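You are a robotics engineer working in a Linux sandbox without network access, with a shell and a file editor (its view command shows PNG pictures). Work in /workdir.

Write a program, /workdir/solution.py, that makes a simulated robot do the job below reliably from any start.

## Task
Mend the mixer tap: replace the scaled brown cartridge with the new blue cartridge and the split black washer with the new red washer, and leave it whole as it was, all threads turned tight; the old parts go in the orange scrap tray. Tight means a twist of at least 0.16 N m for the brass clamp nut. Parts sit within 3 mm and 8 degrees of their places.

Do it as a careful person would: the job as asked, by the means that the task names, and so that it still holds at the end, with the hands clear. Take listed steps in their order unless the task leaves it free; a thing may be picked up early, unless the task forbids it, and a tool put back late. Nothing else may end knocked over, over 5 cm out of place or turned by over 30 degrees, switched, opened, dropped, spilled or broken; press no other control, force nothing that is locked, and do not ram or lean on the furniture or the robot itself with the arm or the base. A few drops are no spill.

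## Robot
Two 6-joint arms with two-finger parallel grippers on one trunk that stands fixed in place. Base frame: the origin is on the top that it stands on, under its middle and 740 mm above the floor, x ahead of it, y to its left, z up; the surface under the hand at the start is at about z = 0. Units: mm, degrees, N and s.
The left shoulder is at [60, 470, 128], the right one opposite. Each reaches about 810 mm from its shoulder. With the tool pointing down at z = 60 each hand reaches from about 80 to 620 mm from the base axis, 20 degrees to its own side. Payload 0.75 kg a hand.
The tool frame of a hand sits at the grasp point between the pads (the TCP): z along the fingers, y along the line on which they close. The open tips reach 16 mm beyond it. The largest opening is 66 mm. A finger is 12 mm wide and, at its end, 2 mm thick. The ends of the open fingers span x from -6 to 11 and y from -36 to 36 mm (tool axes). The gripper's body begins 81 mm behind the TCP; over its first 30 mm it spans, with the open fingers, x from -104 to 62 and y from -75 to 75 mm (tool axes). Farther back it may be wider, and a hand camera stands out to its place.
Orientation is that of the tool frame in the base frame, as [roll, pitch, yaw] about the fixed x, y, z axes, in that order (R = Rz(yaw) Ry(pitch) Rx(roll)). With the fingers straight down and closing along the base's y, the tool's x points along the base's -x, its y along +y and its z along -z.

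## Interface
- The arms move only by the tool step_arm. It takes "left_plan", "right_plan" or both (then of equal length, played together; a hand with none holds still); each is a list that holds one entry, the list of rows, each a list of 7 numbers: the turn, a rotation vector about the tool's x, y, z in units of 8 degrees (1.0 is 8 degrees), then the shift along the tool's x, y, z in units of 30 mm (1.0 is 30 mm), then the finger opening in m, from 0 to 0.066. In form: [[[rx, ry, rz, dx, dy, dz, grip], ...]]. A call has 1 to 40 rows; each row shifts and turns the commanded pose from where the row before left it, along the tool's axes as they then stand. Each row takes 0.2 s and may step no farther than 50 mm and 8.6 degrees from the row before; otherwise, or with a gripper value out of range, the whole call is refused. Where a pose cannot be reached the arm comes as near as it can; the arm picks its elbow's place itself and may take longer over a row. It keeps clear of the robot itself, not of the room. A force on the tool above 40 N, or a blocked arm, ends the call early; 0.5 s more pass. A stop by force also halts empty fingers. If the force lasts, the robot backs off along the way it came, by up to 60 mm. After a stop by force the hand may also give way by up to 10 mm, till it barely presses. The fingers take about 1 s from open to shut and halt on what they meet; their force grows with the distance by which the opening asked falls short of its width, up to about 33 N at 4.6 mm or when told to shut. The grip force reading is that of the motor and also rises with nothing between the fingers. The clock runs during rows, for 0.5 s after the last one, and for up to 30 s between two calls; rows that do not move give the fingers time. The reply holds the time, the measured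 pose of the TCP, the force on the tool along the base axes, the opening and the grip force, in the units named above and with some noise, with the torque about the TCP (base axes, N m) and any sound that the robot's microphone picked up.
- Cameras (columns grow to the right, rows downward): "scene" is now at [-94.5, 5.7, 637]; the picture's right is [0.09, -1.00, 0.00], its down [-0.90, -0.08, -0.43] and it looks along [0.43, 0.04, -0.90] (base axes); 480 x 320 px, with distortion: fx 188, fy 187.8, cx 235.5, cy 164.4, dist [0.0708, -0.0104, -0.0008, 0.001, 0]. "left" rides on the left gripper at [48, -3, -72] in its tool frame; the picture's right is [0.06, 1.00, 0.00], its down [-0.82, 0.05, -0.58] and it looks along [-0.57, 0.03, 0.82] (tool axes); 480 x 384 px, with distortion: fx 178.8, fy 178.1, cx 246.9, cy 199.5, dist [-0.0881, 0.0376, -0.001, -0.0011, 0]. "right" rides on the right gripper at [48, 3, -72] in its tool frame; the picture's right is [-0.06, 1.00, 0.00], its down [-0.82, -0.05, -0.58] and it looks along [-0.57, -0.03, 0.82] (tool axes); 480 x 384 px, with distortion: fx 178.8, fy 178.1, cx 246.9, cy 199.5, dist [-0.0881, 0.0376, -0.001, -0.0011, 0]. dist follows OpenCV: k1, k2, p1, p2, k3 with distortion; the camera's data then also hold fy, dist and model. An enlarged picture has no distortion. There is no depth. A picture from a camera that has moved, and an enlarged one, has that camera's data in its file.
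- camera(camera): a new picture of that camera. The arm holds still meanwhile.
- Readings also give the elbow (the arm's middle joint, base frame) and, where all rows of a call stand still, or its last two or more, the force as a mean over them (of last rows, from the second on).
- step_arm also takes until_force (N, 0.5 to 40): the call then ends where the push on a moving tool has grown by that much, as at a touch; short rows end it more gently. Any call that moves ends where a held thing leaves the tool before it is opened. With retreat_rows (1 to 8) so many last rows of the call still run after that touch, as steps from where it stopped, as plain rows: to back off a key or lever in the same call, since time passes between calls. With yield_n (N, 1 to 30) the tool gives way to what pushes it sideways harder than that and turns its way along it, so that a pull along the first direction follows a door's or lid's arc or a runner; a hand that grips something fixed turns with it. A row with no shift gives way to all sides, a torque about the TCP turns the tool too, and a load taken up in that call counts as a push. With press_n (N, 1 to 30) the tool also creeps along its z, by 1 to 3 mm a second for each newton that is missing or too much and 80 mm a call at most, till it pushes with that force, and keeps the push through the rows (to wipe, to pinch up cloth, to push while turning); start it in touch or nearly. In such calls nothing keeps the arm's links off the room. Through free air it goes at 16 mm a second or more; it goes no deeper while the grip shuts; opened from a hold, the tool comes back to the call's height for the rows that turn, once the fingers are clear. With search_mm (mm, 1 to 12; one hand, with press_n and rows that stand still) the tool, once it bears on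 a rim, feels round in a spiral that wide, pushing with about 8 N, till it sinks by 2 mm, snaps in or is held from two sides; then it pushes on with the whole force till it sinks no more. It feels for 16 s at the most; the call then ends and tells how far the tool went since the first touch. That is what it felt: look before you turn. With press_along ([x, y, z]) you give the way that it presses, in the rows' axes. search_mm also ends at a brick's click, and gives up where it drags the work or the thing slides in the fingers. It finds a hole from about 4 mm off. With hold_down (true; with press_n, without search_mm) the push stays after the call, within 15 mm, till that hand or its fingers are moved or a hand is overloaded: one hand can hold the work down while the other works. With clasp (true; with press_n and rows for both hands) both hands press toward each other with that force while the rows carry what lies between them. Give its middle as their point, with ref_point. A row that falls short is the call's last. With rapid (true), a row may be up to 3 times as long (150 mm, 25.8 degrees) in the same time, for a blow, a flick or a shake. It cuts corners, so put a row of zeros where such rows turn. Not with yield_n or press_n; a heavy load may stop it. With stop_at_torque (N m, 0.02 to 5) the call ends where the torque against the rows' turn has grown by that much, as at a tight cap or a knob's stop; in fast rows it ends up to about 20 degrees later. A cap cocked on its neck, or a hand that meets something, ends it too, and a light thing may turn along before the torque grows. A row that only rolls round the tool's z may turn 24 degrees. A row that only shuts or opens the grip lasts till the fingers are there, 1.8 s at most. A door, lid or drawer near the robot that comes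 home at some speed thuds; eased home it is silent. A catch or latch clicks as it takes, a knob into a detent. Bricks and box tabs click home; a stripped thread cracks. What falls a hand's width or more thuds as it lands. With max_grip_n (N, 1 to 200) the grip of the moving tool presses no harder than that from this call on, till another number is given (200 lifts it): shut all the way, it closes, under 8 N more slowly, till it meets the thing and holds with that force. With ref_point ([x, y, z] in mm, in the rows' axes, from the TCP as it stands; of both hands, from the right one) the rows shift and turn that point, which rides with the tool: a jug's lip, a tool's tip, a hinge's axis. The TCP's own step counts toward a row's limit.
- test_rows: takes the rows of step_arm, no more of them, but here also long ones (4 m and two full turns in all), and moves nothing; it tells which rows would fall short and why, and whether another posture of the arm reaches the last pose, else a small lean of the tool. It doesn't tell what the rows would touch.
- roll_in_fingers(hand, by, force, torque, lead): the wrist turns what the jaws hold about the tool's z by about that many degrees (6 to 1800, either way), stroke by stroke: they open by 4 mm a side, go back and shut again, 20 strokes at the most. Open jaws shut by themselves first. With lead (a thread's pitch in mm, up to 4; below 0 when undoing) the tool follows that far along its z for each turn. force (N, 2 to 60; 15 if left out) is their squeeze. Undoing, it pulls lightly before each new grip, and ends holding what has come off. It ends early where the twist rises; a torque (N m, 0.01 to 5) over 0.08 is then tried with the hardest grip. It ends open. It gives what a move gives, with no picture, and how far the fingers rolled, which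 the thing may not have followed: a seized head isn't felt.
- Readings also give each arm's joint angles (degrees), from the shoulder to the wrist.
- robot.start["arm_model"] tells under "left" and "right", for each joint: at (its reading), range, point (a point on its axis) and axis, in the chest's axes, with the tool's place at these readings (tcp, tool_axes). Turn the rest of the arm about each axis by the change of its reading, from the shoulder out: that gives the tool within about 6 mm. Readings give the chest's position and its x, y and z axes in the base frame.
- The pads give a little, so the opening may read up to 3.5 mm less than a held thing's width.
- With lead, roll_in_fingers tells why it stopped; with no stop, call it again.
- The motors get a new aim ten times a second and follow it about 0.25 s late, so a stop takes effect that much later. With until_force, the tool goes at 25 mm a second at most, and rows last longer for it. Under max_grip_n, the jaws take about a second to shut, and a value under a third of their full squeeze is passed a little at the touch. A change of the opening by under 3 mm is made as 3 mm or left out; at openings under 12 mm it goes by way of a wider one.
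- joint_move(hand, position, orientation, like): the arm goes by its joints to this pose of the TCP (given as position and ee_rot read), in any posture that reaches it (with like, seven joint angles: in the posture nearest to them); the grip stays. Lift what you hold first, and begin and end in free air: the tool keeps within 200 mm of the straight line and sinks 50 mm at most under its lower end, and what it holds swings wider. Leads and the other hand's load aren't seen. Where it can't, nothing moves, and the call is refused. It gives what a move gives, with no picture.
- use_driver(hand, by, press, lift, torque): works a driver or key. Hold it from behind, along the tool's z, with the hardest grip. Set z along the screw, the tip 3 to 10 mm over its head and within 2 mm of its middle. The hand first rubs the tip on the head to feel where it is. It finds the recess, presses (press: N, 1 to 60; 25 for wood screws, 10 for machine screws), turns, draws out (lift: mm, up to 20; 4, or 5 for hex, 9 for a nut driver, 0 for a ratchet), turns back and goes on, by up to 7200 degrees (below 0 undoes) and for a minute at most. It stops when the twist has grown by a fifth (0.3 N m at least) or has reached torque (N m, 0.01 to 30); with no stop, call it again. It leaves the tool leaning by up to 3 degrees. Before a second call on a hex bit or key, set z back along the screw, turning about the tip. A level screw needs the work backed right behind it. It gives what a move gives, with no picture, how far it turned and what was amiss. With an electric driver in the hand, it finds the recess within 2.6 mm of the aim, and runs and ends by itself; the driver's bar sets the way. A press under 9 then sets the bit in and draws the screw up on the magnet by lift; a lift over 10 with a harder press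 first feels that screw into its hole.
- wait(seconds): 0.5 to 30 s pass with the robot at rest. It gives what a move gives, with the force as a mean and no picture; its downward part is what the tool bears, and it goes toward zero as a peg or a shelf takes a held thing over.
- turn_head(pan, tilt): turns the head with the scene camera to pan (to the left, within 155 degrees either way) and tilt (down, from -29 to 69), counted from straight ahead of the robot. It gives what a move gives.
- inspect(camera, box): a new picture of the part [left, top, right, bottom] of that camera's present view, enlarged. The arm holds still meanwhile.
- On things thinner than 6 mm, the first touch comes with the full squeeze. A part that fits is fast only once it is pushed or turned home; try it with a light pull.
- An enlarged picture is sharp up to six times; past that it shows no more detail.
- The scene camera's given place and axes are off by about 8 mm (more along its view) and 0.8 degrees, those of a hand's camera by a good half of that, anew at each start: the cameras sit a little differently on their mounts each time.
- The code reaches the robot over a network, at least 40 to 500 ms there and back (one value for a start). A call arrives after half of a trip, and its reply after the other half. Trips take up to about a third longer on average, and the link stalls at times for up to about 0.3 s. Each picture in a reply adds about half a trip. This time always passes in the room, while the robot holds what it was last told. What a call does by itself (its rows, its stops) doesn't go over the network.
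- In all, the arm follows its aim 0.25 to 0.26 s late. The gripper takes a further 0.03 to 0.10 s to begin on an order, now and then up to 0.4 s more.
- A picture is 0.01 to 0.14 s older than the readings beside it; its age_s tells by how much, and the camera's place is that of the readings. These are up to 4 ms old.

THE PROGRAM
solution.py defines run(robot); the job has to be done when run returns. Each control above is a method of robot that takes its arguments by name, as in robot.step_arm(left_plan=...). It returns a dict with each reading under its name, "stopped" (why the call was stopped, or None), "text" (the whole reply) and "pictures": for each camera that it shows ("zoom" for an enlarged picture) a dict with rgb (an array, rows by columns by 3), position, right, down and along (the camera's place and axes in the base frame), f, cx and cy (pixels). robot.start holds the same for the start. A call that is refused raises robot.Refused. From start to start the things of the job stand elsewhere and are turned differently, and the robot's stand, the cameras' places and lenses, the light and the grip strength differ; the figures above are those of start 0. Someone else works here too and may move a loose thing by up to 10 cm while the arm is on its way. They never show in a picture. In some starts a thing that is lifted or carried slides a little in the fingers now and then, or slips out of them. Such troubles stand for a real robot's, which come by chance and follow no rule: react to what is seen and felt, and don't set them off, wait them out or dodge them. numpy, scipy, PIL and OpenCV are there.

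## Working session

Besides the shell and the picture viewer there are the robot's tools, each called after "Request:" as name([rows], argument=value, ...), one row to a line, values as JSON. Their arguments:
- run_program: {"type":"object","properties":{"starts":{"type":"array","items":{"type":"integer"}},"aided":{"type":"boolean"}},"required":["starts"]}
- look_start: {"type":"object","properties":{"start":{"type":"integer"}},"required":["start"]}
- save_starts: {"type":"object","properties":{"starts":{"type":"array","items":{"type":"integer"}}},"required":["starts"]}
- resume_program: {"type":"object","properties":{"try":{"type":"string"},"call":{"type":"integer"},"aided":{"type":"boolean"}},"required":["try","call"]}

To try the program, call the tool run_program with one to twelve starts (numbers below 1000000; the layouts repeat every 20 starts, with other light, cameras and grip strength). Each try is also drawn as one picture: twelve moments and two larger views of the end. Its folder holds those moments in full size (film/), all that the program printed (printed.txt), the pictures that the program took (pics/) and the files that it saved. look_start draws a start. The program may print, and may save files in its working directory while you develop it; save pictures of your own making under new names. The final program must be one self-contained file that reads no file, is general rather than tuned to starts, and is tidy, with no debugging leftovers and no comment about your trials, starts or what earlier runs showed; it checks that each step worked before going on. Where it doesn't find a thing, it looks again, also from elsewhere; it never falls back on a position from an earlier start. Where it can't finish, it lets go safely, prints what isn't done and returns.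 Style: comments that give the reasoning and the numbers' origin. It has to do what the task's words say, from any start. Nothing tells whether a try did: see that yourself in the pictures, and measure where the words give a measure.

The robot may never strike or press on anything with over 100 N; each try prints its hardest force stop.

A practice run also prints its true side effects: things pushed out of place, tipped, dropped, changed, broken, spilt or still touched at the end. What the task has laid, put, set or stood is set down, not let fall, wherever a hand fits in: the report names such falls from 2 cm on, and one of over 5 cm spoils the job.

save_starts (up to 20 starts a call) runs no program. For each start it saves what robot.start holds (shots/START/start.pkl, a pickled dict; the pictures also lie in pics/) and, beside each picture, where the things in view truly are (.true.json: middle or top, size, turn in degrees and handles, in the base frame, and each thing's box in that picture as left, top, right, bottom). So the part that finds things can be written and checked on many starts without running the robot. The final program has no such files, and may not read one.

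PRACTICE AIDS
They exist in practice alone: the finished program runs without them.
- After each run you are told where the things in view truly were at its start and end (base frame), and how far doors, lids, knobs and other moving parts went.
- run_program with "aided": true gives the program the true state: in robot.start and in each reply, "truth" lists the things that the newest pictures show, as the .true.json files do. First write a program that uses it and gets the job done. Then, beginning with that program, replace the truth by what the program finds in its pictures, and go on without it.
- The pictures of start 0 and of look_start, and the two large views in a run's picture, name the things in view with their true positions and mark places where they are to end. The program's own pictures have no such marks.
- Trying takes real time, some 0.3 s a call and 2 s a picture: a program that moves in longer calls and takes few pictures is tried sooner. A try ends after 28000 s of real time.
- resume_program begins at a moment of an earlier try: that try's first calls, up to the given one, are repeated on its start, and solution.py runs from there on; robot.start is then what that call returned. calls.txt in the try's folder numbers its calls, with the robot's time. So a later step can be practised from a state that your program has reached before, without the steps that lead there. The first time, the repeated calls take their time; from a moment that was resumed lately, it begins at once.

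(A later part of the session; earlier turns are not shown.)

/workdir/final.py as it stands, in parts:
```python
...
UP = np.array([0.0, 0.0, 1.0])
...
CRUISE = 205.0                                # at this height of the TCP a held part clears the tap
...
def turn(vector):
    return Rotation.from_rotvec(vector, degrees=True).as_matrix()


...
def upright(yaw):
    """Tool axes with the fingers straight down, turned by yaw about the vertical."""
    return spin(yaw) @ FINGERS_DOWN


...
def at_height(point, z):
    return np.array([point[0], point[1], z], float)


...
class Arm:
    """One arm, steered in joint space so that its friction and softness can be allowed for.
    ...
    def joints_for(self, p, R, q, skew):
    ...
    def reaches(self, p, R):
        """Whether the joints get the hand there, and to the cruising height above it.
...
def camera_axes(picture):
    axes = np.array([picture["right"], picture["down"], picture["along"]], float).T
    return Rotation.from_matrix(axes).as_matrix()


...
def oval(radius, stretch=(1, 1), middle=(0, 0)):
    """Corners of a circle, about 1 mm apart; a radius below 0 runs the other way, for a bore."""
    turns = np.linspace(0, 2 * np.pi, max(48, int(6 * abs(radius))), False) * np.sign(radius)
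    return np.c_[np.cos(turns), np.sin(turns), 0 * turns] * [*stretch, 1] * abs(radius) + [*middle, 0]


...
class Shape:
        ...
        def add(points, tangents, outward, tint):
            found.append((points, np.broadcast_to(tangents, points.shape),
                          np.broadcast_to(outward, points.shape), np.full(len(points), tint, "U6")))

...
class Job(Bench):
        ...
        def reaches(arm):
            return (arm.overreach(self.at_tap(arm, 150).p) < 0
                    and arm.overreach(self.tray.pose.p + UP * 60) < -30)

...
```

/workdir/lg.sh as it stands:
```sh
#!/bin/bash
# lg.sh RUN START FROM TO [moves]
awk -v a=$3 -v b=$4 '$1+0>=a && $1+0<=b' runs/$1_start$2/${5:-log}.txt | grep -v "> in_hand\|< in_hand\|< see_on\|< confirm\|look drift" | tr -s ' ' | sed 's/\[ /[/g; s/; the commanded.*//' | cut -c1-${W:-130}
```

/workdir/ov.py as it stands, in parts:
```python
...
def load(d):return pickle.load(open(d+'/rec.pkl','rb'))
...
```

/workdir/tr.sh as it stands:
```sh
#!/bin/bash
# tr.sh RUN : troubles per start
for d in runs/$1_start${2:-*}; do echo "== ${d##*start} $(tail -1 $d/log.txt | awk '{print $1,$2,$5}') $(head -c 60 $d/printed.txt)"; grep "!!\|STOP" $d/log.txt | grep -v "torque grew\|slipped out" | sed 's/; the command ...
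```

Request:
run_program(starts=[239,247,248,249,250,251,252,253,254,255,256,257])

```text
start 239: the program ran to its end; ended at 659 s after 540 calls; force stops 0; side effects: none; picture: runs/055_start239/film.png
truly, at the start (base frame, mm): new blue cartridge middle [264.0, -272.0, 41.0], turned 30.0 degrees; new red washer middle [133.0, -232.0, 4.0], turned -43.0 degrees; chrome shroud middle [280.0, -100.0, 108.0], turned -90.0 degrees; mixer handle middle [249.0, -100.0, 145.0], turned -90.0 degrees; scrap tray top [205.0, 215.0, 4.0], turned -111.0 degrees; orange scrap tray middle [205.0, 215.0, 13.0], turned -111.0 degrees; leaflet middle [533.0, -76.0, 133.0], turned -71.0 degrees
truly, at the end (base frame, mm): new blue cartridge middle [278.0, -100.0, 107.0], turned -90.0 degrees; chrome shroud middle [280.0, -100.0, 108.0], turned -90.0 degrees; mixer handle middle [249.0, -99.0, 145.0], turned -92.0 degrees; scaled brown cartridge middle [194.0, 186.0, 45.0], turned -56.0 degrees; split black washer middle [216.0, 246.0, 8.0], turned -15.0 degrees; scrap tray top [206.0, 215.0, 4.0], turned -111.0 degrees; orange scrap tray middle [206.0, 215.0, 13.0], turned -111.0 degrees
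The tap is mended, and the old parts are in the tray.

start 247: the program ran to its end; ended at 908 s after 631 calls; force stops 0; side effects: mixer washer old was dropped, not set down; picture: runs/055_start247/film.png
truly, at the start (base frame, mm): new blue cartridge middle [237.0, 75.0, 41.0], turned 101.0 degrees; new red washer middle [76.0, -253.0, 4.0], turned 8.0 degrees; chrome shroud middle [180.0, -50.0, 108.0], turned -90.0 degrees; mixer handle middle [149.0, -50.0, 145.0], turned -90.0 degrees; scrap tray top [193.0, 217.0, 4.0], turned -125.0 degrees; leaflet middle [412.0, -37.0, 133.0], turned -94.0 degrees; orange scrap tray middle [193.0, 217.0, 13.0], turned -125.0 degrees
truly, at the end (base frame, mm): new blue cartridge middle [178.0, -50.0, 107.0], turned -88.0 degrees; chrome shroud middle [180.0, -50.0, 108.0], turned -90.0 degrees; mixer handle middle [149.0, -50.0, 145.0], turned -90.0 degrees; scaled brown cartridge middle [186.0, 184.0, 45.0], turned -80.0 degrees; split black washer middle [220.0, 236.0, 8.0], turned 121.0 degrees; scrap tray top [204.0, 211.0, 4.0], turned -126.0 degrees; orange scrap tray middle [204.0, 211.0, 13.0], turned -126.0 degrees; leaflet middle [412.0, -37.0, 133.0], turned -94.0 degrees
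The tap is mended, and the old parts are in the tray.

start 248: the program ran to its end; ended at 794 s after 570 calls; force stops 0; side effects: none; picture: runs/055_start248/film.png
truly, at the start (base frame, mm): new blue cartridge middle [416.0, -177.0, 41.0], turned 123.0 degrees; new red washer middle [278.0, -239.0, 4.0], turned -155.0 degrees; chrome shroud middle [330.0, -100.0, 108.0], turned -90.0 degrees; mixer handle middle [299.0, -100.0, 145.0], turned -90.0 degrees; scrap tray top [287.0, 160.0, 4.0], turned -74.0 degrees; orange scrap tray middle [287.0, 160.0, 13.0], turned -74.0 degrees; leaflet middle [670.0, -227.0, 133.0], turned -92.0 degrees
truly, at the end (base frame, mm): new red washer middle [329.0, -100.0, 120.0], turned -152.0 degrees; chrome shroud middle [330.0, -100.0, 108.0], turned -89.0 degrees; mixer handle middle [300.0, -102.0, 145.0], turned -87.0 degrees; scaled brown cartridge middle [298.0, 135.0, 45.0], turned -138.0 degrees; split black washer middle [288.0, 190.0, 8.0], turned -166.0 degrees; scrap tray top [293.0, 162.0, 4.0], turned -75.0 degrees; orange scrap tray middle [293.0, 162.0, 13.0], turned -75.0 degrees
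The tap is mended, and the old parts are in the tray.

start 249: the program ran to its end; ended at 1007 s after 611 calls; force stops 0; side effects: none; picture: runs/055_start249/film.png
truly, at the start (base frame, mm): new blue cartridge middle [157.0, -159.0, 41.0], turned -97.0 degrees; new red washer middle [301.0, -284.0, 4.0], turned -8.0 degrees; chrome shroud middle [330.0, -50.0, 108.0], turned -90.0 degrees; mixer handle middle [299.0, -50.0, 145.0], turned -90.0 degrees; scrap tray top [260.0, 108.0, 4.0], turned -127.0 degrees; orange scrap tray middle [260.0, 108.0, 13.0], turned -127.0 degrees; leaflet middle [561.0, -25.0, 133.0], turned -75.0 degrees
truly, at the end (base frame, mm): new blue cartridge middle [328.0, -50.0, 107.0], turned -92.0 degrees; new red washer middle [329.0, -51.0, 120.0], turned -29.0 degrees; chrome shroud middle [330.0, -50.0, 108.0], turned -90.0 degrees; mixer handle middle [300.0, -49.0, 145.0], turned -92.0 degrees; scaled brown cartridge middle [234.0, 88.0, 45.0], turned -59.0 degrees; split black washer middle [272.0, 142.0, 8.0], turned -27.0 degrees; scrap tray top [256.0, 114.0, 4.0], turned -124.0 degrees; orange scrap tray middle [256.0, 114.0, 13.0], turned -124.0 degrees
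The tap is mended, and the old parts are in the tray.

start 250: the program ran to its end; ended at 600 s after 500 calls; force stops 0; side effects: none; picture: runs/055_start250/film.png
truly, at the start (base frame, mm): new blue cartridge middle [143.0, -43.0, 41.0], turned -92.0 degrees; new red washer middle [375.0, -165.0, 4.0], turned 98.0 degrees; chrome shroud middle [330.0, 0.0, 108.0], turned -90.0 degrees; mixer handle middle [299.0, 0.0, 145.0], turned -90.0 degrees; scrap tray top [194.0, 145.0, 4.0], turned -112.0 degrees; orange scrap tray middle [194.0, 145.0, 13.0], turned -112.0 degrees; leaflet middle [600.0, -8.0, 133.0], turned -74.0 degrees
truly, at the end (base frame, mm): new blue cartridge middle [328.0, 0.0, 107.0], turned -90.0 degrees; new red washer middle [329.0, 0.0, 120.0], turned 112.0 degrees; chrome shroud middle [330.0, 0.0, 108.0], turned -90.0 degrees; mixer handle middle [300.0, -1.0, 145.0], turned -89.0 degrees; scaled brown cartridge middle [178.0, 119.0, 45.0], turned -59.0 degrees; split black washer middle [199.0, 178.0, 8.0], turned -29.0 degrees; scrap tray top [188.0, 148.0, 4.0], turned -111.0 degrees; orange scrap tray middle [188.0, 148.0, 13.0], turned -111.0 degrees
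The tap is mended, and the old parts are in the tray.

start 251: the program ran to its end; ended at 806 s after 650 calls; force stops 0; side effects: none; picture: runs/055_start251/film.png
truly, at the start (base frame, mm): new blue cartridge middle [377.0, -132.0, 41.0], turned 72.0 degrees; new red washer middle [252.0, -215.0, 4.0], turned 10.0 degrees; chrome shroud middle [280.0, -50.0, 108.0], turned -90.0 degrees; mixer handle middle [249.0, -50.0, 145.0], turned -90.0 degrees; scrap tray top [386.0, 223.0, 4.0], turned -89.0 degrees; orange scrap tray middle [386.0, 223.0, 13.0], turned -89.0 degrees; leaflet middle [568.0, 68.0, 133.0], turned -86.0 degrees
truly, at the end (base frame, mm): new blue cartridge middle [278.0, -50.0, 107.0], turned -91.0 degrees; new red washer middle [279.0, -51.0, 120.0], turned 9.0 degrees; brass clamp nut middle [173.0, -392.0, 19.0], turned -149.0 degrees; chrome shroud middle [359.0, -245.0, 22.0], turned -90.0 degrees; mixer handle middle [107.0, -143.0, 11.0], turned -89.0 degrees; scaled brown cartridge middle [386.0, 194.0, 45.0], turned -146.0 degrees; split black washer middle [386.0, 254.0, 8.0], turned 0.0 degrees; scrap tray top [387.0, 222.0, 4.0], turned -90.0 degrees; orange scrap tray middle [387.0, 222.0, 13.0], turned -90.0 degrees
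Could not fit the nut, because the nut is not in sight.
Not done: fit the nut, fit the shroud, fit the handle.

start 252: the program ran to its end; ended at 714 s after 497 calls; force stops 0; side effects: none; picture: runs/055_start252/film.png
truly, at the start (base frame, mm): new blue cartridge middle [61.0, -126.0, 41.0], turned -164.0 degrees; new red washer middle [80.0, -29.0, 4.0], turned 107.0 degrees; chrome shroud middle [230.0, 0.0, 108.0], turned -90.0 degrees; mixer handle middle [199.0, 0.0, 145.0], turned -90.0 degrees; scrap tray top [162.0, 278.0, 4.0], turned -80.0 degrees; orange scrap tray middle [162.0, 278.0, 13.0], turned -80.0 degrees; leaflet middle [433.0, -40.0, 133.0], turned -99.0 degrees
truly, at the end (base frame, mm): chrome shroud middle [230.0, 0.0, 108.0], turned -91.0 degrees; mixer handle middle [200.0, 0.0, 145.0], turned -91.0 degrees; scaled brown cartridge middle [166.0, 247.0, 45.0], turned -136.0 degrees; split black washer middle [158.0, 306.0, 8.0], turned -165.0 degrees; scrap tray top [163.0, 277.0, 4.0], turned -80.0 degrees; orange scrap tray middle [163.0, 277.0, 13.0], turned -80.0 degrees; leaflet middle [433.0, -40.0, 133.0], turned -99.0 degrees
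The tap is mended, and the old parts are in the tray.

start 253: the program ran to its end; ended at 983 s after 626 calls; force stops 0; side effects: none; picture: runs/055_start253/film.png
truly, at the start (base frame, mm): new blue cartridge middle [150.0, -126.0, 41.0], turned -114.0 degrees; new red washer middle [180.0, -229.0, 4.0], turned 1.0 degrees; chrome shroud middle [280.0, -50.0, 108.0], turned -90.0 degrees; mixer handle middle [249.0, -50.0, 145.0], turned -90.0 degrees; scrap tray top [327.0, 245.0, 4.0], turned -94.0 degrees; orange scrap tray middle [327.0, 245.0, 13.0], turned -94.0 degrees; leaflet middle [554.0, -162.0, 133.0], turned -104.0 degrees
truly, at the end (base frame, mm): new blue cartridge middle [278.0, -50.0, 107.0], turned -92.0 degrees; new red washer middle [279.0, -51.0, 120.0], turned 11.0 degrees; chrome shroud middle [280.0, -50.0, 108.0], turned -90.0 degrees; mixer handle middle [250.0, -49.0, 145.0], turned -93.0 degrees; scaled brown cartridge middle [323.0, 215.0, 45.0], turned -42.0 degrees; split black washer middle [329.0, 276.0, 8.0], turned -149.0 degrees; scrap tray top [327.0, 245.0, 4.0], turned -94.0 degrees; orange scrap tray middle [327.0, 245.0, 13.0], turned -94.0 degrees; leaflet middle [554.0, -162.0, 133.0], turned -104.0 degrees
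The tap is mended, and the old parts are in the tray.

start 254: the program ran to its end; ended at 690 s after 555 calls; force stops 0; side effects: none; picture: runs/055_start254/film.png
truly, at the start (base frame, mm): new blue cartridge middle [234.0, -266.0, 41.0], turned 173.0 degrees; new red washer middle [269.0, -368.0, 4.0], turned -87.0 degrees; chrome shroud middle [230.0, -100.0, 108.0], turned -90.0 degrees; mixer handle middle [199.0, -100.0, 145.0], turned -90.0 degrees; scrap tray top [112.0, 204.0, 4.0], turned -67.0 degrees; leaflet middle [428.0, -218.0, 133.0], turned -86.0 degrees
truly, at the end (base frame, mm): chrome shroud middle [230.0, -100.0, 108.0], turned -90.0 degrees; mixer handle middle [199.0, -100.0, 145.0], turned -90.0 degrees; scaled brown cartridge middle [124.0, 177.0, 45.0], turned -133.0 degrees; split black washer middle [103.0, 231.0, 8.0], turned -151.0 degrees; scrap tray top [112.0, 204.0, 4.0], turned -67.0 degrees; orange scrap tray middle [112.0, 204.0, 13.0], turned -67.0 degrees; leaflet middle [428.0, -218.0, 133.0], turned -86.0 degrees
The tap is mended, and the old parts are in the tray.

start 255: the program ran to its end; ended at 835 s after 608 calls; force stops 0; side effects: none; picture: runs/055_start255/film.png
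truly, at the start (base frame, mm): new blue cartridge middle [162.0, -269.0, 41.0], turned -73.0 degrees; new red washer middle [319.0, -309.0, 4.0], turned 0.0 degrees; chrome shroud middle [330.0, -50.0, 108.0], turned -90.0 degrees; mixer handle middle [299.0, -50.0, 145.0], turned -90.0 degrees; scrap tray top [286.0, 219.0, 4.0], turned -112.0 degrees; orange scrap tray middle [286.0, 219.0, 13.0], turned -112.0 degrees; leaflet middle [578.0, -180.0, 133.0], turned -80.0 degrees
truly, at the end (base frame, mm): new blue cartridge middle [328.0, -50.0, 107.0], turned -90.0 degrees; new red washer middle [329.0, -51.0, 120.0], turned 14.0 degrees; chrome shroud middle [330.0, -50.0, 108.0], turned -89.0 degrees; mixer handle middle [300.0, -51.0, 145.0], turned -88.0 degrees; scaled brown cartridge middle [265.0, 195.0, 45.0], turned -57.0 degrees; split black washer middle [290.0, 251.0, 8.0], turned -72.0 degrees; scrap tray top [278.0, 223.0, 4.0], turned -111.0 degrees; orange scrap tray middle [278.0, 223.0, 13.0], turned -111.0 degrees; leaflet middle [578.0, -180.0, 133.0], turned -80.0 degrees
The tap is mended, and the old parts are in the tray.

start 256: the program ran to its end; ended at 757 s after 560 calls; force stops 0; side effects: none; picture: runs/055_start256/film.png
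truly, at the start (base frame, mm): new blue cartridge middle [181.0, -334.0, 41.0], turned -21.0 degrees; new red washer middle [279.0, -288.0, 4.0], turned -41.0 degrees; chrome shroud middle [330.0, -100.0, 108.0], turned -90.0 degrees; mixer handle middle [299.0, -100.0, 145.0], turned -90.0 degrees; scrap tray top [178.0, 145.0, 4.0], turned -89.0 degrees; leaflet middle [555.0, -196.0, 133.0], turned -102.0 degrees
truly, at the end (base frame, mm): chrome shroud middle [330.0, -100.0, 108.0], turned -91.0 degrees; mixer handle middle [299.0, -100.0, 145.0], turned -90.0 degrees; scaled brown cartridge middle [176.0, 113.0, 45.0], turned -87.0 degrees; split black washer middle [176.0, 174.0, 8.0], turned 61.0 degrees; scrap tray top [173.0, 145.0, 4.0], turned -88.0 degrees; orange scrap tray middle [173.0, 145.0, 13.0], turned -88.0 degrees; leaflet middle [555.0, -196.0, 133.0], turned -102.0 degrees
The tap is mended, and the old parts are in the tray.

start 257: the program ran to its end; ended at 719 s after 489 calls; force stops 0; side effects: none; picture: runs/055_start257/film.png
truly, at the start (base frame, mm): new blue cartridge middle [154.0, -67.0, 41.0], turned -80.0 degrees; new red washer middle [170.0, -262.0, 4.0], turned 0.0 degrees; chrome shroud middle [280.0, 0.0, 108.0], turned -90.0 degrees; mixer handle middle [249.0, 0.0, 145.0], turned -90.0 degrees; scrap tray top [335.0, 186.0, 4.0], turned -126.0 degrees; orange scrap tray middle [335.0, 186.0, 13.0], turned -126.0 degrees; leaflet middle [577.0, 83.0, 133.0], turned -91.0 degrees
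truly, at the end (base frame, mm): new blue cartridge middle [278.0, 0.0, 107.0], turned -91.0 degrees; new red washer middle [279.0, -1.0, 120.0], turned -2.0 degrees; chrome shroud middle [280.0, 0.0, 108.0], turned -90.0 degrees; mixer handle middle [250.0, 0.0, 145.0], turned -91.0 degrees; scaled brown cartridge middle [316.0, 162.0, 45.0], turned -74.0 degrees; split black washer middle [352.0, 212.0, 8.0], turned -30.0 degrees; scrap tray top [335.0, 186.0, 4.0], turned -126.0 degrees; orange scrap tray middle [335.0, 186.0, 13.0], turned -126.0 degrees
The tap is mended, and the old parts are in the tray.
```

```bash
cd /workdir && ./tr.sh 055; echo; grep -n "old washer\|HEARD" runs/055_start247/log.txt | head -60 | cut -c1-130
```

```text
== 239 540 659 684 The tap is mended, and the old parts are in the tray.
== 247 631 908 938 The tap is mended, and the old parts are in the tray.
160 STOP the held thing left the tool
503 !! in_hand Unclear it is not clear how the shroud lies in the fingers
505 !! in_hand Unclear it is not clear how the shroud lies in the fingers
509 !! in_hand Unclear it is not clear how the shroud lies in the fingers
== 248 570 794 792 The tap is mended, and the old parts are in the tray.
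515 !! pick the handle has gone from between the fingers
== 249 611 1007 952 The tap is mended, and the old parts are in the tray.
== 250 500 600 621 The tap is mended, and the old parts are in the tray.
== 251 650 806 819 Could not fit the nut, because the nut is not in sight.
Not 
217 !! in_hand Unclear it is not clear how the old cartridge lies in the fingers
417 STOP the held thing left the tool
478 !! locate the nut is not in sight
536 !! locate the nut is not in sight
590 !! locate the nut is not in sight
647 !! locate the nut is not in sight
== 252 497 714 724 The tap is mended, and the old parts are in the tray.
== 253 626 983 952 The tap is mended, and the old parts are in the tray.
180 !! approach the old washer has gone from under the hand
== 254 555 690 720 The tap is mended, and the old parts are in the tray.
== 255 608 835 820 The tap is mended, and the old parts are in the tray.
257 STOP the held thing left the tool
== 256 560 756 768 The tap is mended, and the old parts are in the tray.
== 257 489 718 721 The tap is mended, and the old parts are in the tray.

24:  43    66     HEARD heard: pop
52:  72   108     HEARD heard: pop
106: 143   234  > scrap old washer
107: 143   234   > take_off l old washer
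108: 143   234    > see_seated l old washer
130: 160   261    HEARD heard: thud
131: 161   263    !! put Trouble the old washer slipped out of the fingers
132: 161   263   !! scrap Trouble the old washer slipped out of the fingers
134: 163   266  > scrap old washer
135: 163   266   > take_off l old washer
137: 163   266   > locate l old washer
138: 164   268    > confirm l old washer P[211.2 241.2   0.0] y0 t0.0 m0.00
156: 168   270   > fetch l old washer
157: 168   270    > locate l old washer
158: 168   270     > confirm l old washer P[204.7 238.0   5.2] y-0 t0.0 m0.98
167: 172   276    > pick l old washer
168: 172   276     > approach l old washer ([204.7 234.7  23.5] R-90) 50
527: 569   829    HEARD heard: snap
573: 622   895    HEARD heard: snap
```

View /workdir/runs/055_start251/film.png

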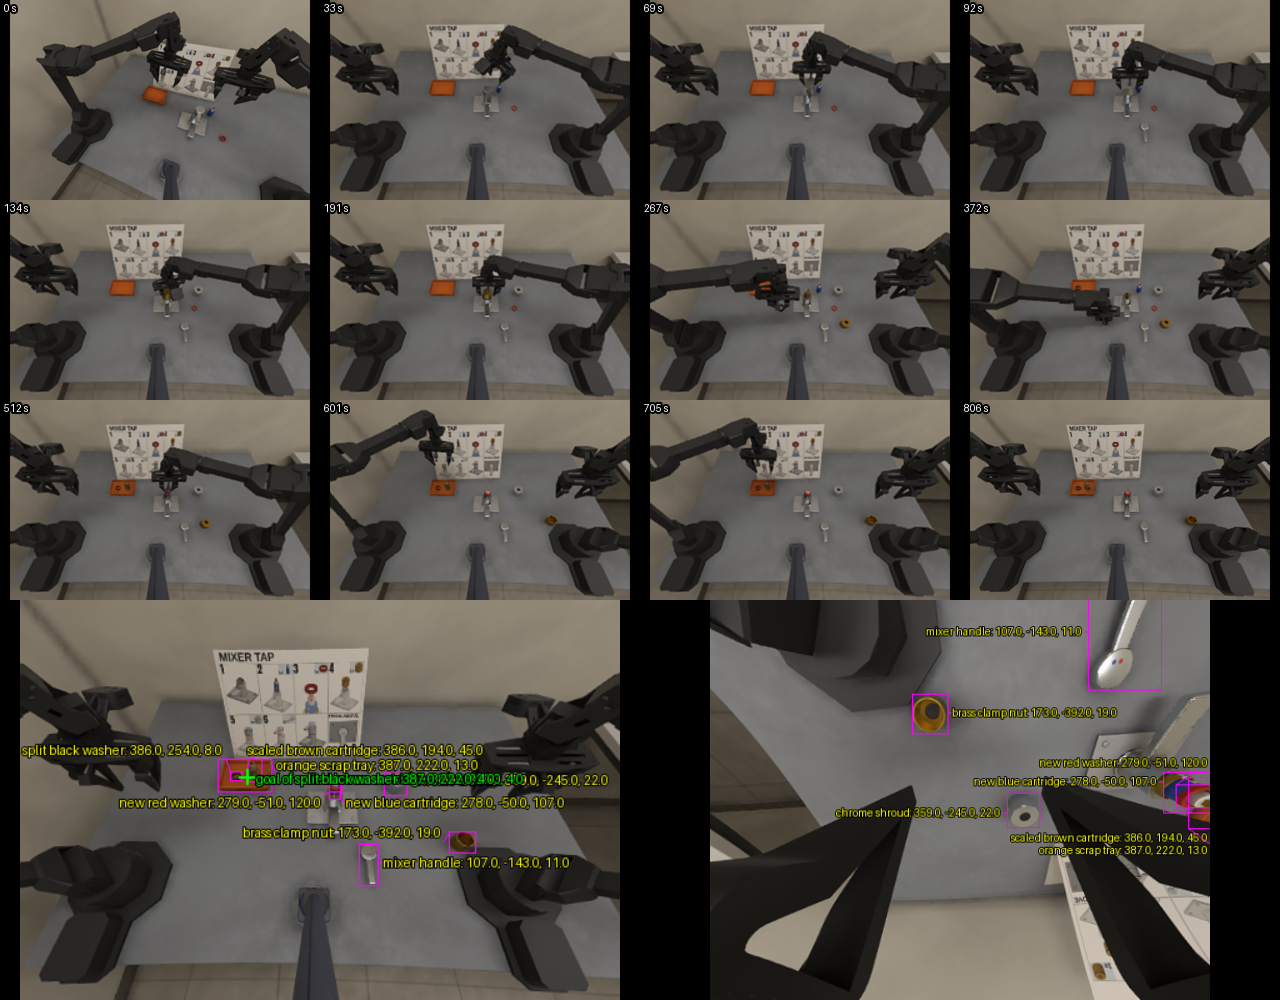

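```bash
cd /workdir && ./lg.sh 055 247 154 205 | grep -v "t90\.\|t89\." | cut -c1-140; grep -l "dropped" runs/*/printed.txt 2>/dev/null | head; ls runs | wc -l
```

```text
 154 250 fit#17 s0.98 P[175.8 -51.7 117.5] y0 t0.1 m0.48 d [-0.5 -0.2 1.0] rot [0.0 0.1 -0.0]
 154 250 > pull l 156.00
 155 253 push 0 to [179.2 -51.7 172.1] err [-0.6 2.8 3.1] F [-4.5 21.5 -8.2] op 30.7
 155 253 < take_off True
 155 253 > locate l tray
 155 253 > confirm l tray P[190.0 216.8 0.0] y55 t0.0 m15783.96
 158 257 fit#18 s0.89 P[191.4 214.6 2.0] y54 t0.0 m0.80 d [1.4 -2.2 2.0] rot [0.0 0.0 -0.4]
 158 257 < locate l
 158 257 > put l P[208.9 239.0 6.0] y0 t0.0 m0.00
 159 257 fit#19 s0.48 P[186.4 219.0 190.6] y0 t1.8 m0.81 d [-1.0 0.6 0.8] rot [-0.2 1.6 -0.0]
 160 261 STOP stopped in row 8 (left hand): the held thing left the tool
 160 261 HEARD heard: thud
 161 263 !! put Trouble the old washer slipped out of the fingers
 161 263 !! scrap Trouble the old washer slipped out of the fingers
 161 263 > free_hands
 163 266 > scrap old washer
 163 266 > take_off l old washer
 163 266 < take_off False
 163 266 > locate l old washer
 164 268 > confirm l old washer P[211.2 241.2 0.0] y0 t0.0 m0.00
 167 270 fit#32 s0.86 P[204.7 238.0 5.2] y-0 t0.1 m0.98 d [-1.6 0.1 5.2] rot [-0.0 -0.0 -0.0]
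 168 270 < locate l
 168 270 > fetch l old washer
 168 270 > locate l old washer
 168 270 > confirm l old washer P[204.7 238.0 5.2] y-0 t0.0 m0.98
 170 274 fit#35 s0.97 P[204.7 237.9 5.5] y-0 t0.0 m0.98 d [0.0 -0.1 0.3] rot [-0.0 -0.0 -0.0]
 170 274 < locate l
 170 274 > locate l tray
 170 274 > confirm l tray P[191.4 214.6 2.0] y54 t0.0 m0.80
 172 276 fit#36 s0.95 P[191.5 214.6 1.8] y54 t0.0 m0.88 d [0.1 0.0 -0.1] rot [-0.0 0.0 0.0]
 172 276 < locate l
 172 276 > pick l old washer
 172 276 > approach l old washer ([204.7 234.7 23.5] R-90) 50
 176 283 fit#37 s0.89 P[204.4 237.3 4.9] y-0 t0.2 m0.93 d [-0.4 -0.6 -0.6] rot [-0.2 -0.0 -0.0]
 180 288 fit#38 s0.87 P[204.2 237.1 4.7] y-0 t0.4 m0.93 d [-0.1 -0.2 -0.2] rot [-0.4 -0.1 0.0]
 181 291 shut l 25.9 at [204.1 234.0 21.7] yaw -91
 182 291 fit#39 s0.93 P[204.4 236.6 3.7] y-91 t0.1 m0.64 d [0.2 -0.8 -1.3] rot [0.1 0.0 -0.0]
 183 294 > locate l tray
 183 294 > confirm l tray P[191.5 214.6 1.8] y54 t0.0 m0.88
 186 299 fit#40 s0.88 P[191.5 214.4 2.2] y54 t0.0 m0.82 d [0.0 -0.3 0.4] rot [0.0 -0.0 0.0]
 186 299 < locate l
 186 299 > put l P[209.0 238.7 6.2] y0 t0.0 m0.00
 187 299 fit#41 s0.64 P[190.0 215.8 187.2] y0 t2.6 m0.77 d [-0.7 -0.2 1.1] rot [0.0 2.4 0.0]
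 189 302 fit#42 s0.77 P[210.3 237.5 193.3] y60 t0.9 m0.77 d [0.2 -0.4 -0.1] rot [0.1 0.1 0.3]
 192 307 push 0 to [210.4 241.1 28.8] err [0.7 -1.0 0.7] F [0.5 -1.4 5.6] op 26.3
 193 308 push 0 to [210.4 241.1 26.8] err [-0.6 -1.7 0.3] F [0.7 -1.1 4.7] op 26.3
 194 310 push 0 to [210.4 241.1 24.8] err [-0.2 -0.7 -0.8] F [-0.5 0.7 4.5] op 26.3
 195 311 push 0 to [210.4 241.1 22.8] err [0.9 -1.4 -0.0] F [1.5 -3.4 3.4] op 26.3
 196 312 push 0 to [210.4 241.1 20.8] err [1.2 -1.5 0.7] F [-2.9 5.5 6.9] op 25.9
 197 313 push 0 to [210.4 241.1 18.8] err [1.5 -1.5 2.1] F [-2.3 4.0 12.9] op 26.3
 200 317 > locate l tray
 201 319 > confirm l tray P[191.5 214.4 2.2] y54 t0.0 m0.82
 204 324 fit#43 s0.95 P[201.6 208.8 1.9] y54 t0.0 m0.88 d [10.2 -5.5 -0.3] rot [0.0 0.0 -0.6]
 204 324 < locate l
 204 324 > scrap old cartridge
 204 324 > take_off l old cartridge
 204 324 > see_seated l old cartridge
 204 324 > see_on_tap l 66.00 148.00
269
```

```bash
cd /workdir && for d in runs/*; do [ -f $d/log.txt ] || continue; if ! grep -q INJECT $d/log.txt; then grep -A3 "left the tool" $d/log.txt | grep -m3 "left the tool\|slipped" | head -2 | tr -s ' ' | tr '\n' '|' | sed "s/^/${d#runs\/} /; s/stopped in//; s/: the held thing left the tool//" | cut -c1-150; echo; fi; done | grep -v "^$"; for d in runs/0[3-5]*; do [ -f $d/log.txt ] && grep -q "> fit_handle" $d/log.txt && ! grep -q INJECT $d/log.txt && echo x; done | wc -l
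```

```text
030_start4  411 493 STOP  row 6 (left hand); the commanded pose is now the measured one| 411 493 !! put Lost the new washer slipped out of the fingers
031_start13  236 326 STOP  row 10 (right hand); the commanded pose is now the measured one| 236 326 !! pull_off Lost the old cartridge slipped out of 
037_start13  555 723 STOP  row 5 (right hand); the commanded pose is now the measured one| 556 725 !! slide_on Trouble the handle slipped out of the f
037_start9  161 242 STOP  row 6 (right hand); the commanded pose is now the measured one| 162 244 !! put Trouble the old washer slipped out of the fin
042_start69  208 295 STOP  row 6 (left hand); the commanded pose is now the measured one| 209 297 !! put Trouble the old washer slipped out of the fin
042_start76  188 260 STOP  row 6 (left hand); the commanded pose is now the measured one| 189 262 !! put Trouble the old washer slipped out of the fin
045_start133  136 208 STOP  row 9 (right hand); the commanded pose is now the measured one| 137 210 !! pull Trouble the nut slipped out of the fingers
046_start201  541 640 STOP  row 4 (right hand); the commanded pose is now the measured one| 542 642 !! pick Trouble the handle slipped out of the fing
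046_start203  335 416 STOP  row 5 (right hand); the commanded pose is now the measured one| 336 418 !! slide_on Trouble the new cartridge slipped out 
046_start208  396 462 STOP  row 5 (right hand); the commanded pose is now the measured one| 397 464 !! slide_on Trouble the nut slipped out of the fin
049_start215  368 455 STOP  row 5 (right hand); the commanded pose is now the measured one| 369 457 !! slide_on Trouble the new washer slipped out of 
049_start217  584 714 STOP  row 4 (right hand); the commanded pose is now the measured one| 585 716 !! pick Trouble the handle slipped out of the fing
049_start221  384 534 STOP  row 5 (right hand); the commanded pose is now the measured one| 385 536 !! slide_on Trouble the nut slipped out of the fin
051_start15  177 230 STOP  row 4 (right hand); the commanded pose is now the measured one| 178 232 !! pick Trouble the new washer slipped out of the f
052_start235  48 72 STOP  row 6 (right hand); the commanded pose is now the measured one| 49 74 !! put Trouble the handle slipped out of the fingers|
053_start238  296 414 STOP  row 4 (left hand); the commanded pose is now the measured one| 297 416 !! pick Trouble the new washer slipped out of the f
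053_start239  181 244 STOP  row 7 (left hand); the commanded pose is now the measured one| 182 246 !! confirm Trouble the old washer slipped out of th
055_start247  160 261 STOP  row 8 (left hand); the commanded pose is now the measured one| 161 263 !! put Trouble the old washer slipped out of the fi
055_start251  417 548 STOP  row 5 (right hand); the commanded pose is now the measured one| 418 550 !! slide_on Trouble the nut slipped out of the fin
055_start255  257 377 STOP  row 4 (left hand); the commanded pose is now the measured one| 258 379 !! pick Trouble the old cartridge slipped out of th
111
```

```bash
cd /workdir && ls shots | head -3; cat > /tmp/r.py <<'E'
import pickle,numpy as np,sys
sys.path.insert(0,'/workdir')
from final import *
st=pickle.load(open('/workdir/shots/0/start.pkl','rb'))
class R: start=st
a=Arm(R,'right');print(st['arm_model']['right']['range'],a.shoulder)
np.set_printoptions(precision=0,suppress=True)
u=np.array([113,78,0.]);u/=np.linalg.norm(u)
for d in (120,137,160,190,220):
  for lean in (-40,-20,0,20,40):
    p=at_height(a.shoulder+u*d,25)
    Rr=turn(np.cross(UP,u)*lean)@upright(35)
    bearing=35
    q=np.array([bearing*a.way,20,80,0,70,0.])
    out=[]
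    for place in (p,at_height(p,CRUISE)):
        q=a.joints_for(place,Rr,q,a.skew);out.append(q)
    print(d,lean,(Rr[:,2]@u).round(2),a.reaches(p,Rr),*out)
E
python3 /tmp/r.py; ./lg.sh 055 251 405 445 | grep -v "t90\.\|t89\."
```

```text
0
1
10
[[-175.0, 175.0], [-104.0, 70.0], [0.0, 0.0], [2.0, 178.0], [-175.0, 175.0], [-105.0, 126.0], [-175.0, 175.0]] [  60.1 -470.1  127.9]
120 -40 0.64 False [ 35. -99. 182.  -0.  58.   0.] [ 35. -80. 147.  -0.  73.   0.]
120 -20 0.34 False [ 35. -57. 172.   0.  45.  -1.] [ 35. -63. 138.   0.  84.  -1.]
120 0 0.0 True [ 35. -33. 162.  -0.  52.  -0.] [ 35. -47. 132.  -0.  95.  -0.]
120 20 -0.34 True [ 35. -14. 151.  -0.  63.  -0.] [ 35. -32. 126.  -0. 106.  -0.]
120 40 -0.64 True [ 35.   3. 142.  -0.  75.  -0.] [ 35. -19. 123.  -0. 116.  -0.]
137 -40 0.64 False [ 34. -80. 182.   1.  38.  -1.] [ 34. -75. 147.   0.  69.  -1.]
137 -20 0.34 True [ 35. -49. 171.   0.  38.  -1.] [ 35. -59. 138.   0.  81.  -0.]
137 0 0.0 True [ 35. -28. 159.  -0.  49.  -0.] [ 35. -43. 130.  -0.  93.  -0.]
137 20 -0.34 True [ 35. -11. 148.  -0.  63.  -0.] [ 35. -29. 124.  -0. 105.  -0.]
137 40 -0.64 True [ 35.   6. 138.  -0.  76.  -0.] [ 35. -16. 120.  -0. 116.  -0.]
160 -40 0.64 False [ 34. -58. 180.   0.  18.  -1.] [ 34. -70. 146.   0.  63.  -1.]
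160 -20 0.34 True [ 35. -39. 167.   0.  32.  -0.] [ 35. -53. 136.   0.  77.  -0.]
160 0 0.0 True [ 35. -23. 155.  -0.  47.  -0.] [ 35. -38. 128.  -0.  91.  -0.]
160 20 -0.34 True [ 35.  -7. 144.  -0.  63.  -0.] [ 35. -24. 121.  -0. 104.  -0.]
160 40 -0.64 True [ 35.   9. 133.  -0.  78.  -0.] [ 35. -12. 116.  -0. 115.  -0.]
190 -40 0.64 False [ 35. -39. 176.   1.   2.  -1.] [ 35. -62. 145.   0.  57.  -1.]
190 -20 0.34 True [ 35. -30. 163.   0.  27.  -0.] [ 35. -47. 134.   0.  73.  -0.]
190 0 0.0 True [ 35. -16. 150.  -0.  46.  -0.] [ 35. -32. 124.  -0.  88.  -0.]
190 20 -0.34 True [ 35.  -2. 138.  -0.  64.  -0.] [ 35. -19. 116.  -0. 103.  -0.]
190 40 -0.64 True [ 35.  13. 127.  -0.  80.  -0.] [ 35.  -6. 110.  -0. 116.  -0.]
220 -40 0.64 False [ 35. -27. 171.  -0.  -5.  -0.] [ 35. -54. 143.   0.  51.  -0.]
220 -20 0.34 True [ 35. -22. 158.   0.  24.  -0.] [ 35. -40. 131.   0.  70.  -0.]
220 0 0.0 True [ 35. -10. 144.  -0.  46.  -0.] [ 35. -26. 120.  -0.  86.  -0.]
220 20 -0.34 True [ 35.   3. 132.  -0.  65.  -0.] [ 35. -13. 111.  -0. 102.  -0.]
220 40 -0.64 True [ 35.  17. 120.  -0.  83.  -0.] [ 35.  -1. 104.  -0. 116.  -0.]
 405 535 fit#76 s0.94 P[158.4 -259.8 2.7] y180 t0.1 m0.71 d [-1.4 -1.0 2.8] rot [0.0 -0.1 -0.0]
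 405 535 < locate r
 405 535 > pick r nut
 405 535 > approach r nut ([161.6 -259.8 27.7] R0) 62
 408 538 fit#77 s0.81 P[158.1 -260.3 2.4] y180 t0.5 m0.87 d [-0.3 -0.5 -0.4] rot [0.4 0.4 -0.0]
 412 542 fit#78 s0.80 P[157.9 -260.3 1.9] y180 t0.6 m0.88 d [-0.4 0.2 -0.5] rot [0.5 0.2 0.0]
 413 544 shut r 44.1 at [161.2 -261.1 27.3] yaw 0
 414 544 fit#79 s0.87 P[157.8 -261.6 1.8] y180 t0.5 m0.84 d [-0.5 -0.4 -0.6] rot [0.5 0.3 0.1]
 415 546 > slide_on nut P[283.6 -57.6 91.4] y-180 t0.0 m0.70 60 ((44 0) (33 0) (24 0) (15 0) (9 1) (5 3))
 416 546 fit#80 s0.84 P[157.2 -263.1 32.3] y-180 t1.0 m0.83 d [-0.1 -0.3 0.3] rot [0.4 -0.0 0.1]
 417 548 STOP stopped in row 5 (right hand): the held thing left the tool
 418 550 !! slide_on Trouble the nut slipped out of the fingers
 418 550 !! fit_nut Trouble the nut slipped out of the fingers
 418 550 > free_hands
 420 554 > fit_nut nut
 420 554 > park nut
 420 554 > take_off r nut
 420 554 < take_off False
 420 554 > locate r nut
 421 556 > confirm r nut P[160.6 -263.1 0.0] y0 t0.0 m0.00
 423 556 fit#93 s0.06 P[136.3 -280.8 0.0] y0 t0.0 m0.00 d [0.3 0.3 0.0] rot [0.0 0.0 0.0]
 424 556 fit#94 s0.08 P[179.1 -286.0 39.0] y0 t180.0 m0.00 d [2.2 -1.6 0.0] rot [0.0 0.0 0.0]
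 439 570 > confirm l nut P[362.4 172.1 0.0] y-180 t0.0 m-11.09
 442 575 fit#109 s0.27 P[352.6 163.2 2.2] y-180 t0.2 m0.18 d [-1.6 -2.4 2.2] rot [-0.1 0.1 0.0]
 443 575 fit#110 s0.32 P[352.7 163.5 41.6] y-91 t179.6 m0.18 d [-1.5 -2.0 2.6] rot [-0.3 0.3 -0.1]
```

```bash
cd /workdir && python3 - <<'E'
import json,glob,numpy as np,cv2,sys
from final import *
fs=sorted(glob.glob('runs/055_start251/pics/*_zoom.json'))
out=[]
foot=np.array([60,-470,0.])
for f in fs:
    j=json.load(open(f));R=camera_axes(j);p=np.array(j['position'])
    l=(foot+[80,50,0]-p)@R
    if l[2]<=0:continue
    ff=j.get('f') or j['fx'];u=np.array([j['cx'],j['cy']])+ff*l[:2]/l[2]
    im=cv2.imread(f[:-5]+'.png');h,w=im.shape[:2]
    if 0<u[0]<w and 0<u[1]<h: out.append((f,j,R,p,ff,im))
print([(o[0][-13:-10],o[3].round().tolist(),round(o[4])) for o in out][:14])
sel=[];seen=set()
for o in out:
    k=tuple((o[3]/40).round())+(round(o[4]/50),)
    if k not in seen:seen.add(k);sel.append(o)
ims=[]
for f,j,R,p,ff,im in sel[:4]:
    im=np.clip(im*1.8,0,255).astype(np.uint8)
    for r,z,c in((110,0,(0,255,0)),(90,20,(0,0,255)),(60,80,(255,0,0)),(60,170,(255,0,255))):
        l=(oval(r)+foot+UP*z-p)@R;u=np.array([j['cx'],j['cy']])+ff*l[:,:2]/np.maximum(l[:,2:],1)
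        for a in u[::6]:
            if np.abs(a).max()<3000:cv2.circle(im,tuple(int(x) for x in a),2,c,-1)
    ims.append(cv2.resize(im,(640,480)))
while len(ims)<4:ims.append(ims[0]*0)
cv2.imwrite('/tmp/m.png',np.vstack([np.hstack(ims[:2]),np.hstack(ims[2:])]))
E
```

```text
[('040', [-88.0, 0.0, 642.0], 337), ('473', [64.0, -256.0, 278.0], 321), ('475', [259.0, -262.0, 269.0], 300), ('479', [-88.0, 0.0, 642.0], 837), ('482', [-88.0, 0.0, 642.0], 698), ('539', [-88.0, 0.0, 642.0], 837), ('542', [-88.0, 0.0, 642.0], 698), ('598', [-88.0, 0.0, 642.0], 837), ('601', [-88.0, 0.0, 642.0], 698), ('655', [-88.0, 0.0, 642.0], 837), ('658', [-88.0, 0.0, 642.0], 698)]
```

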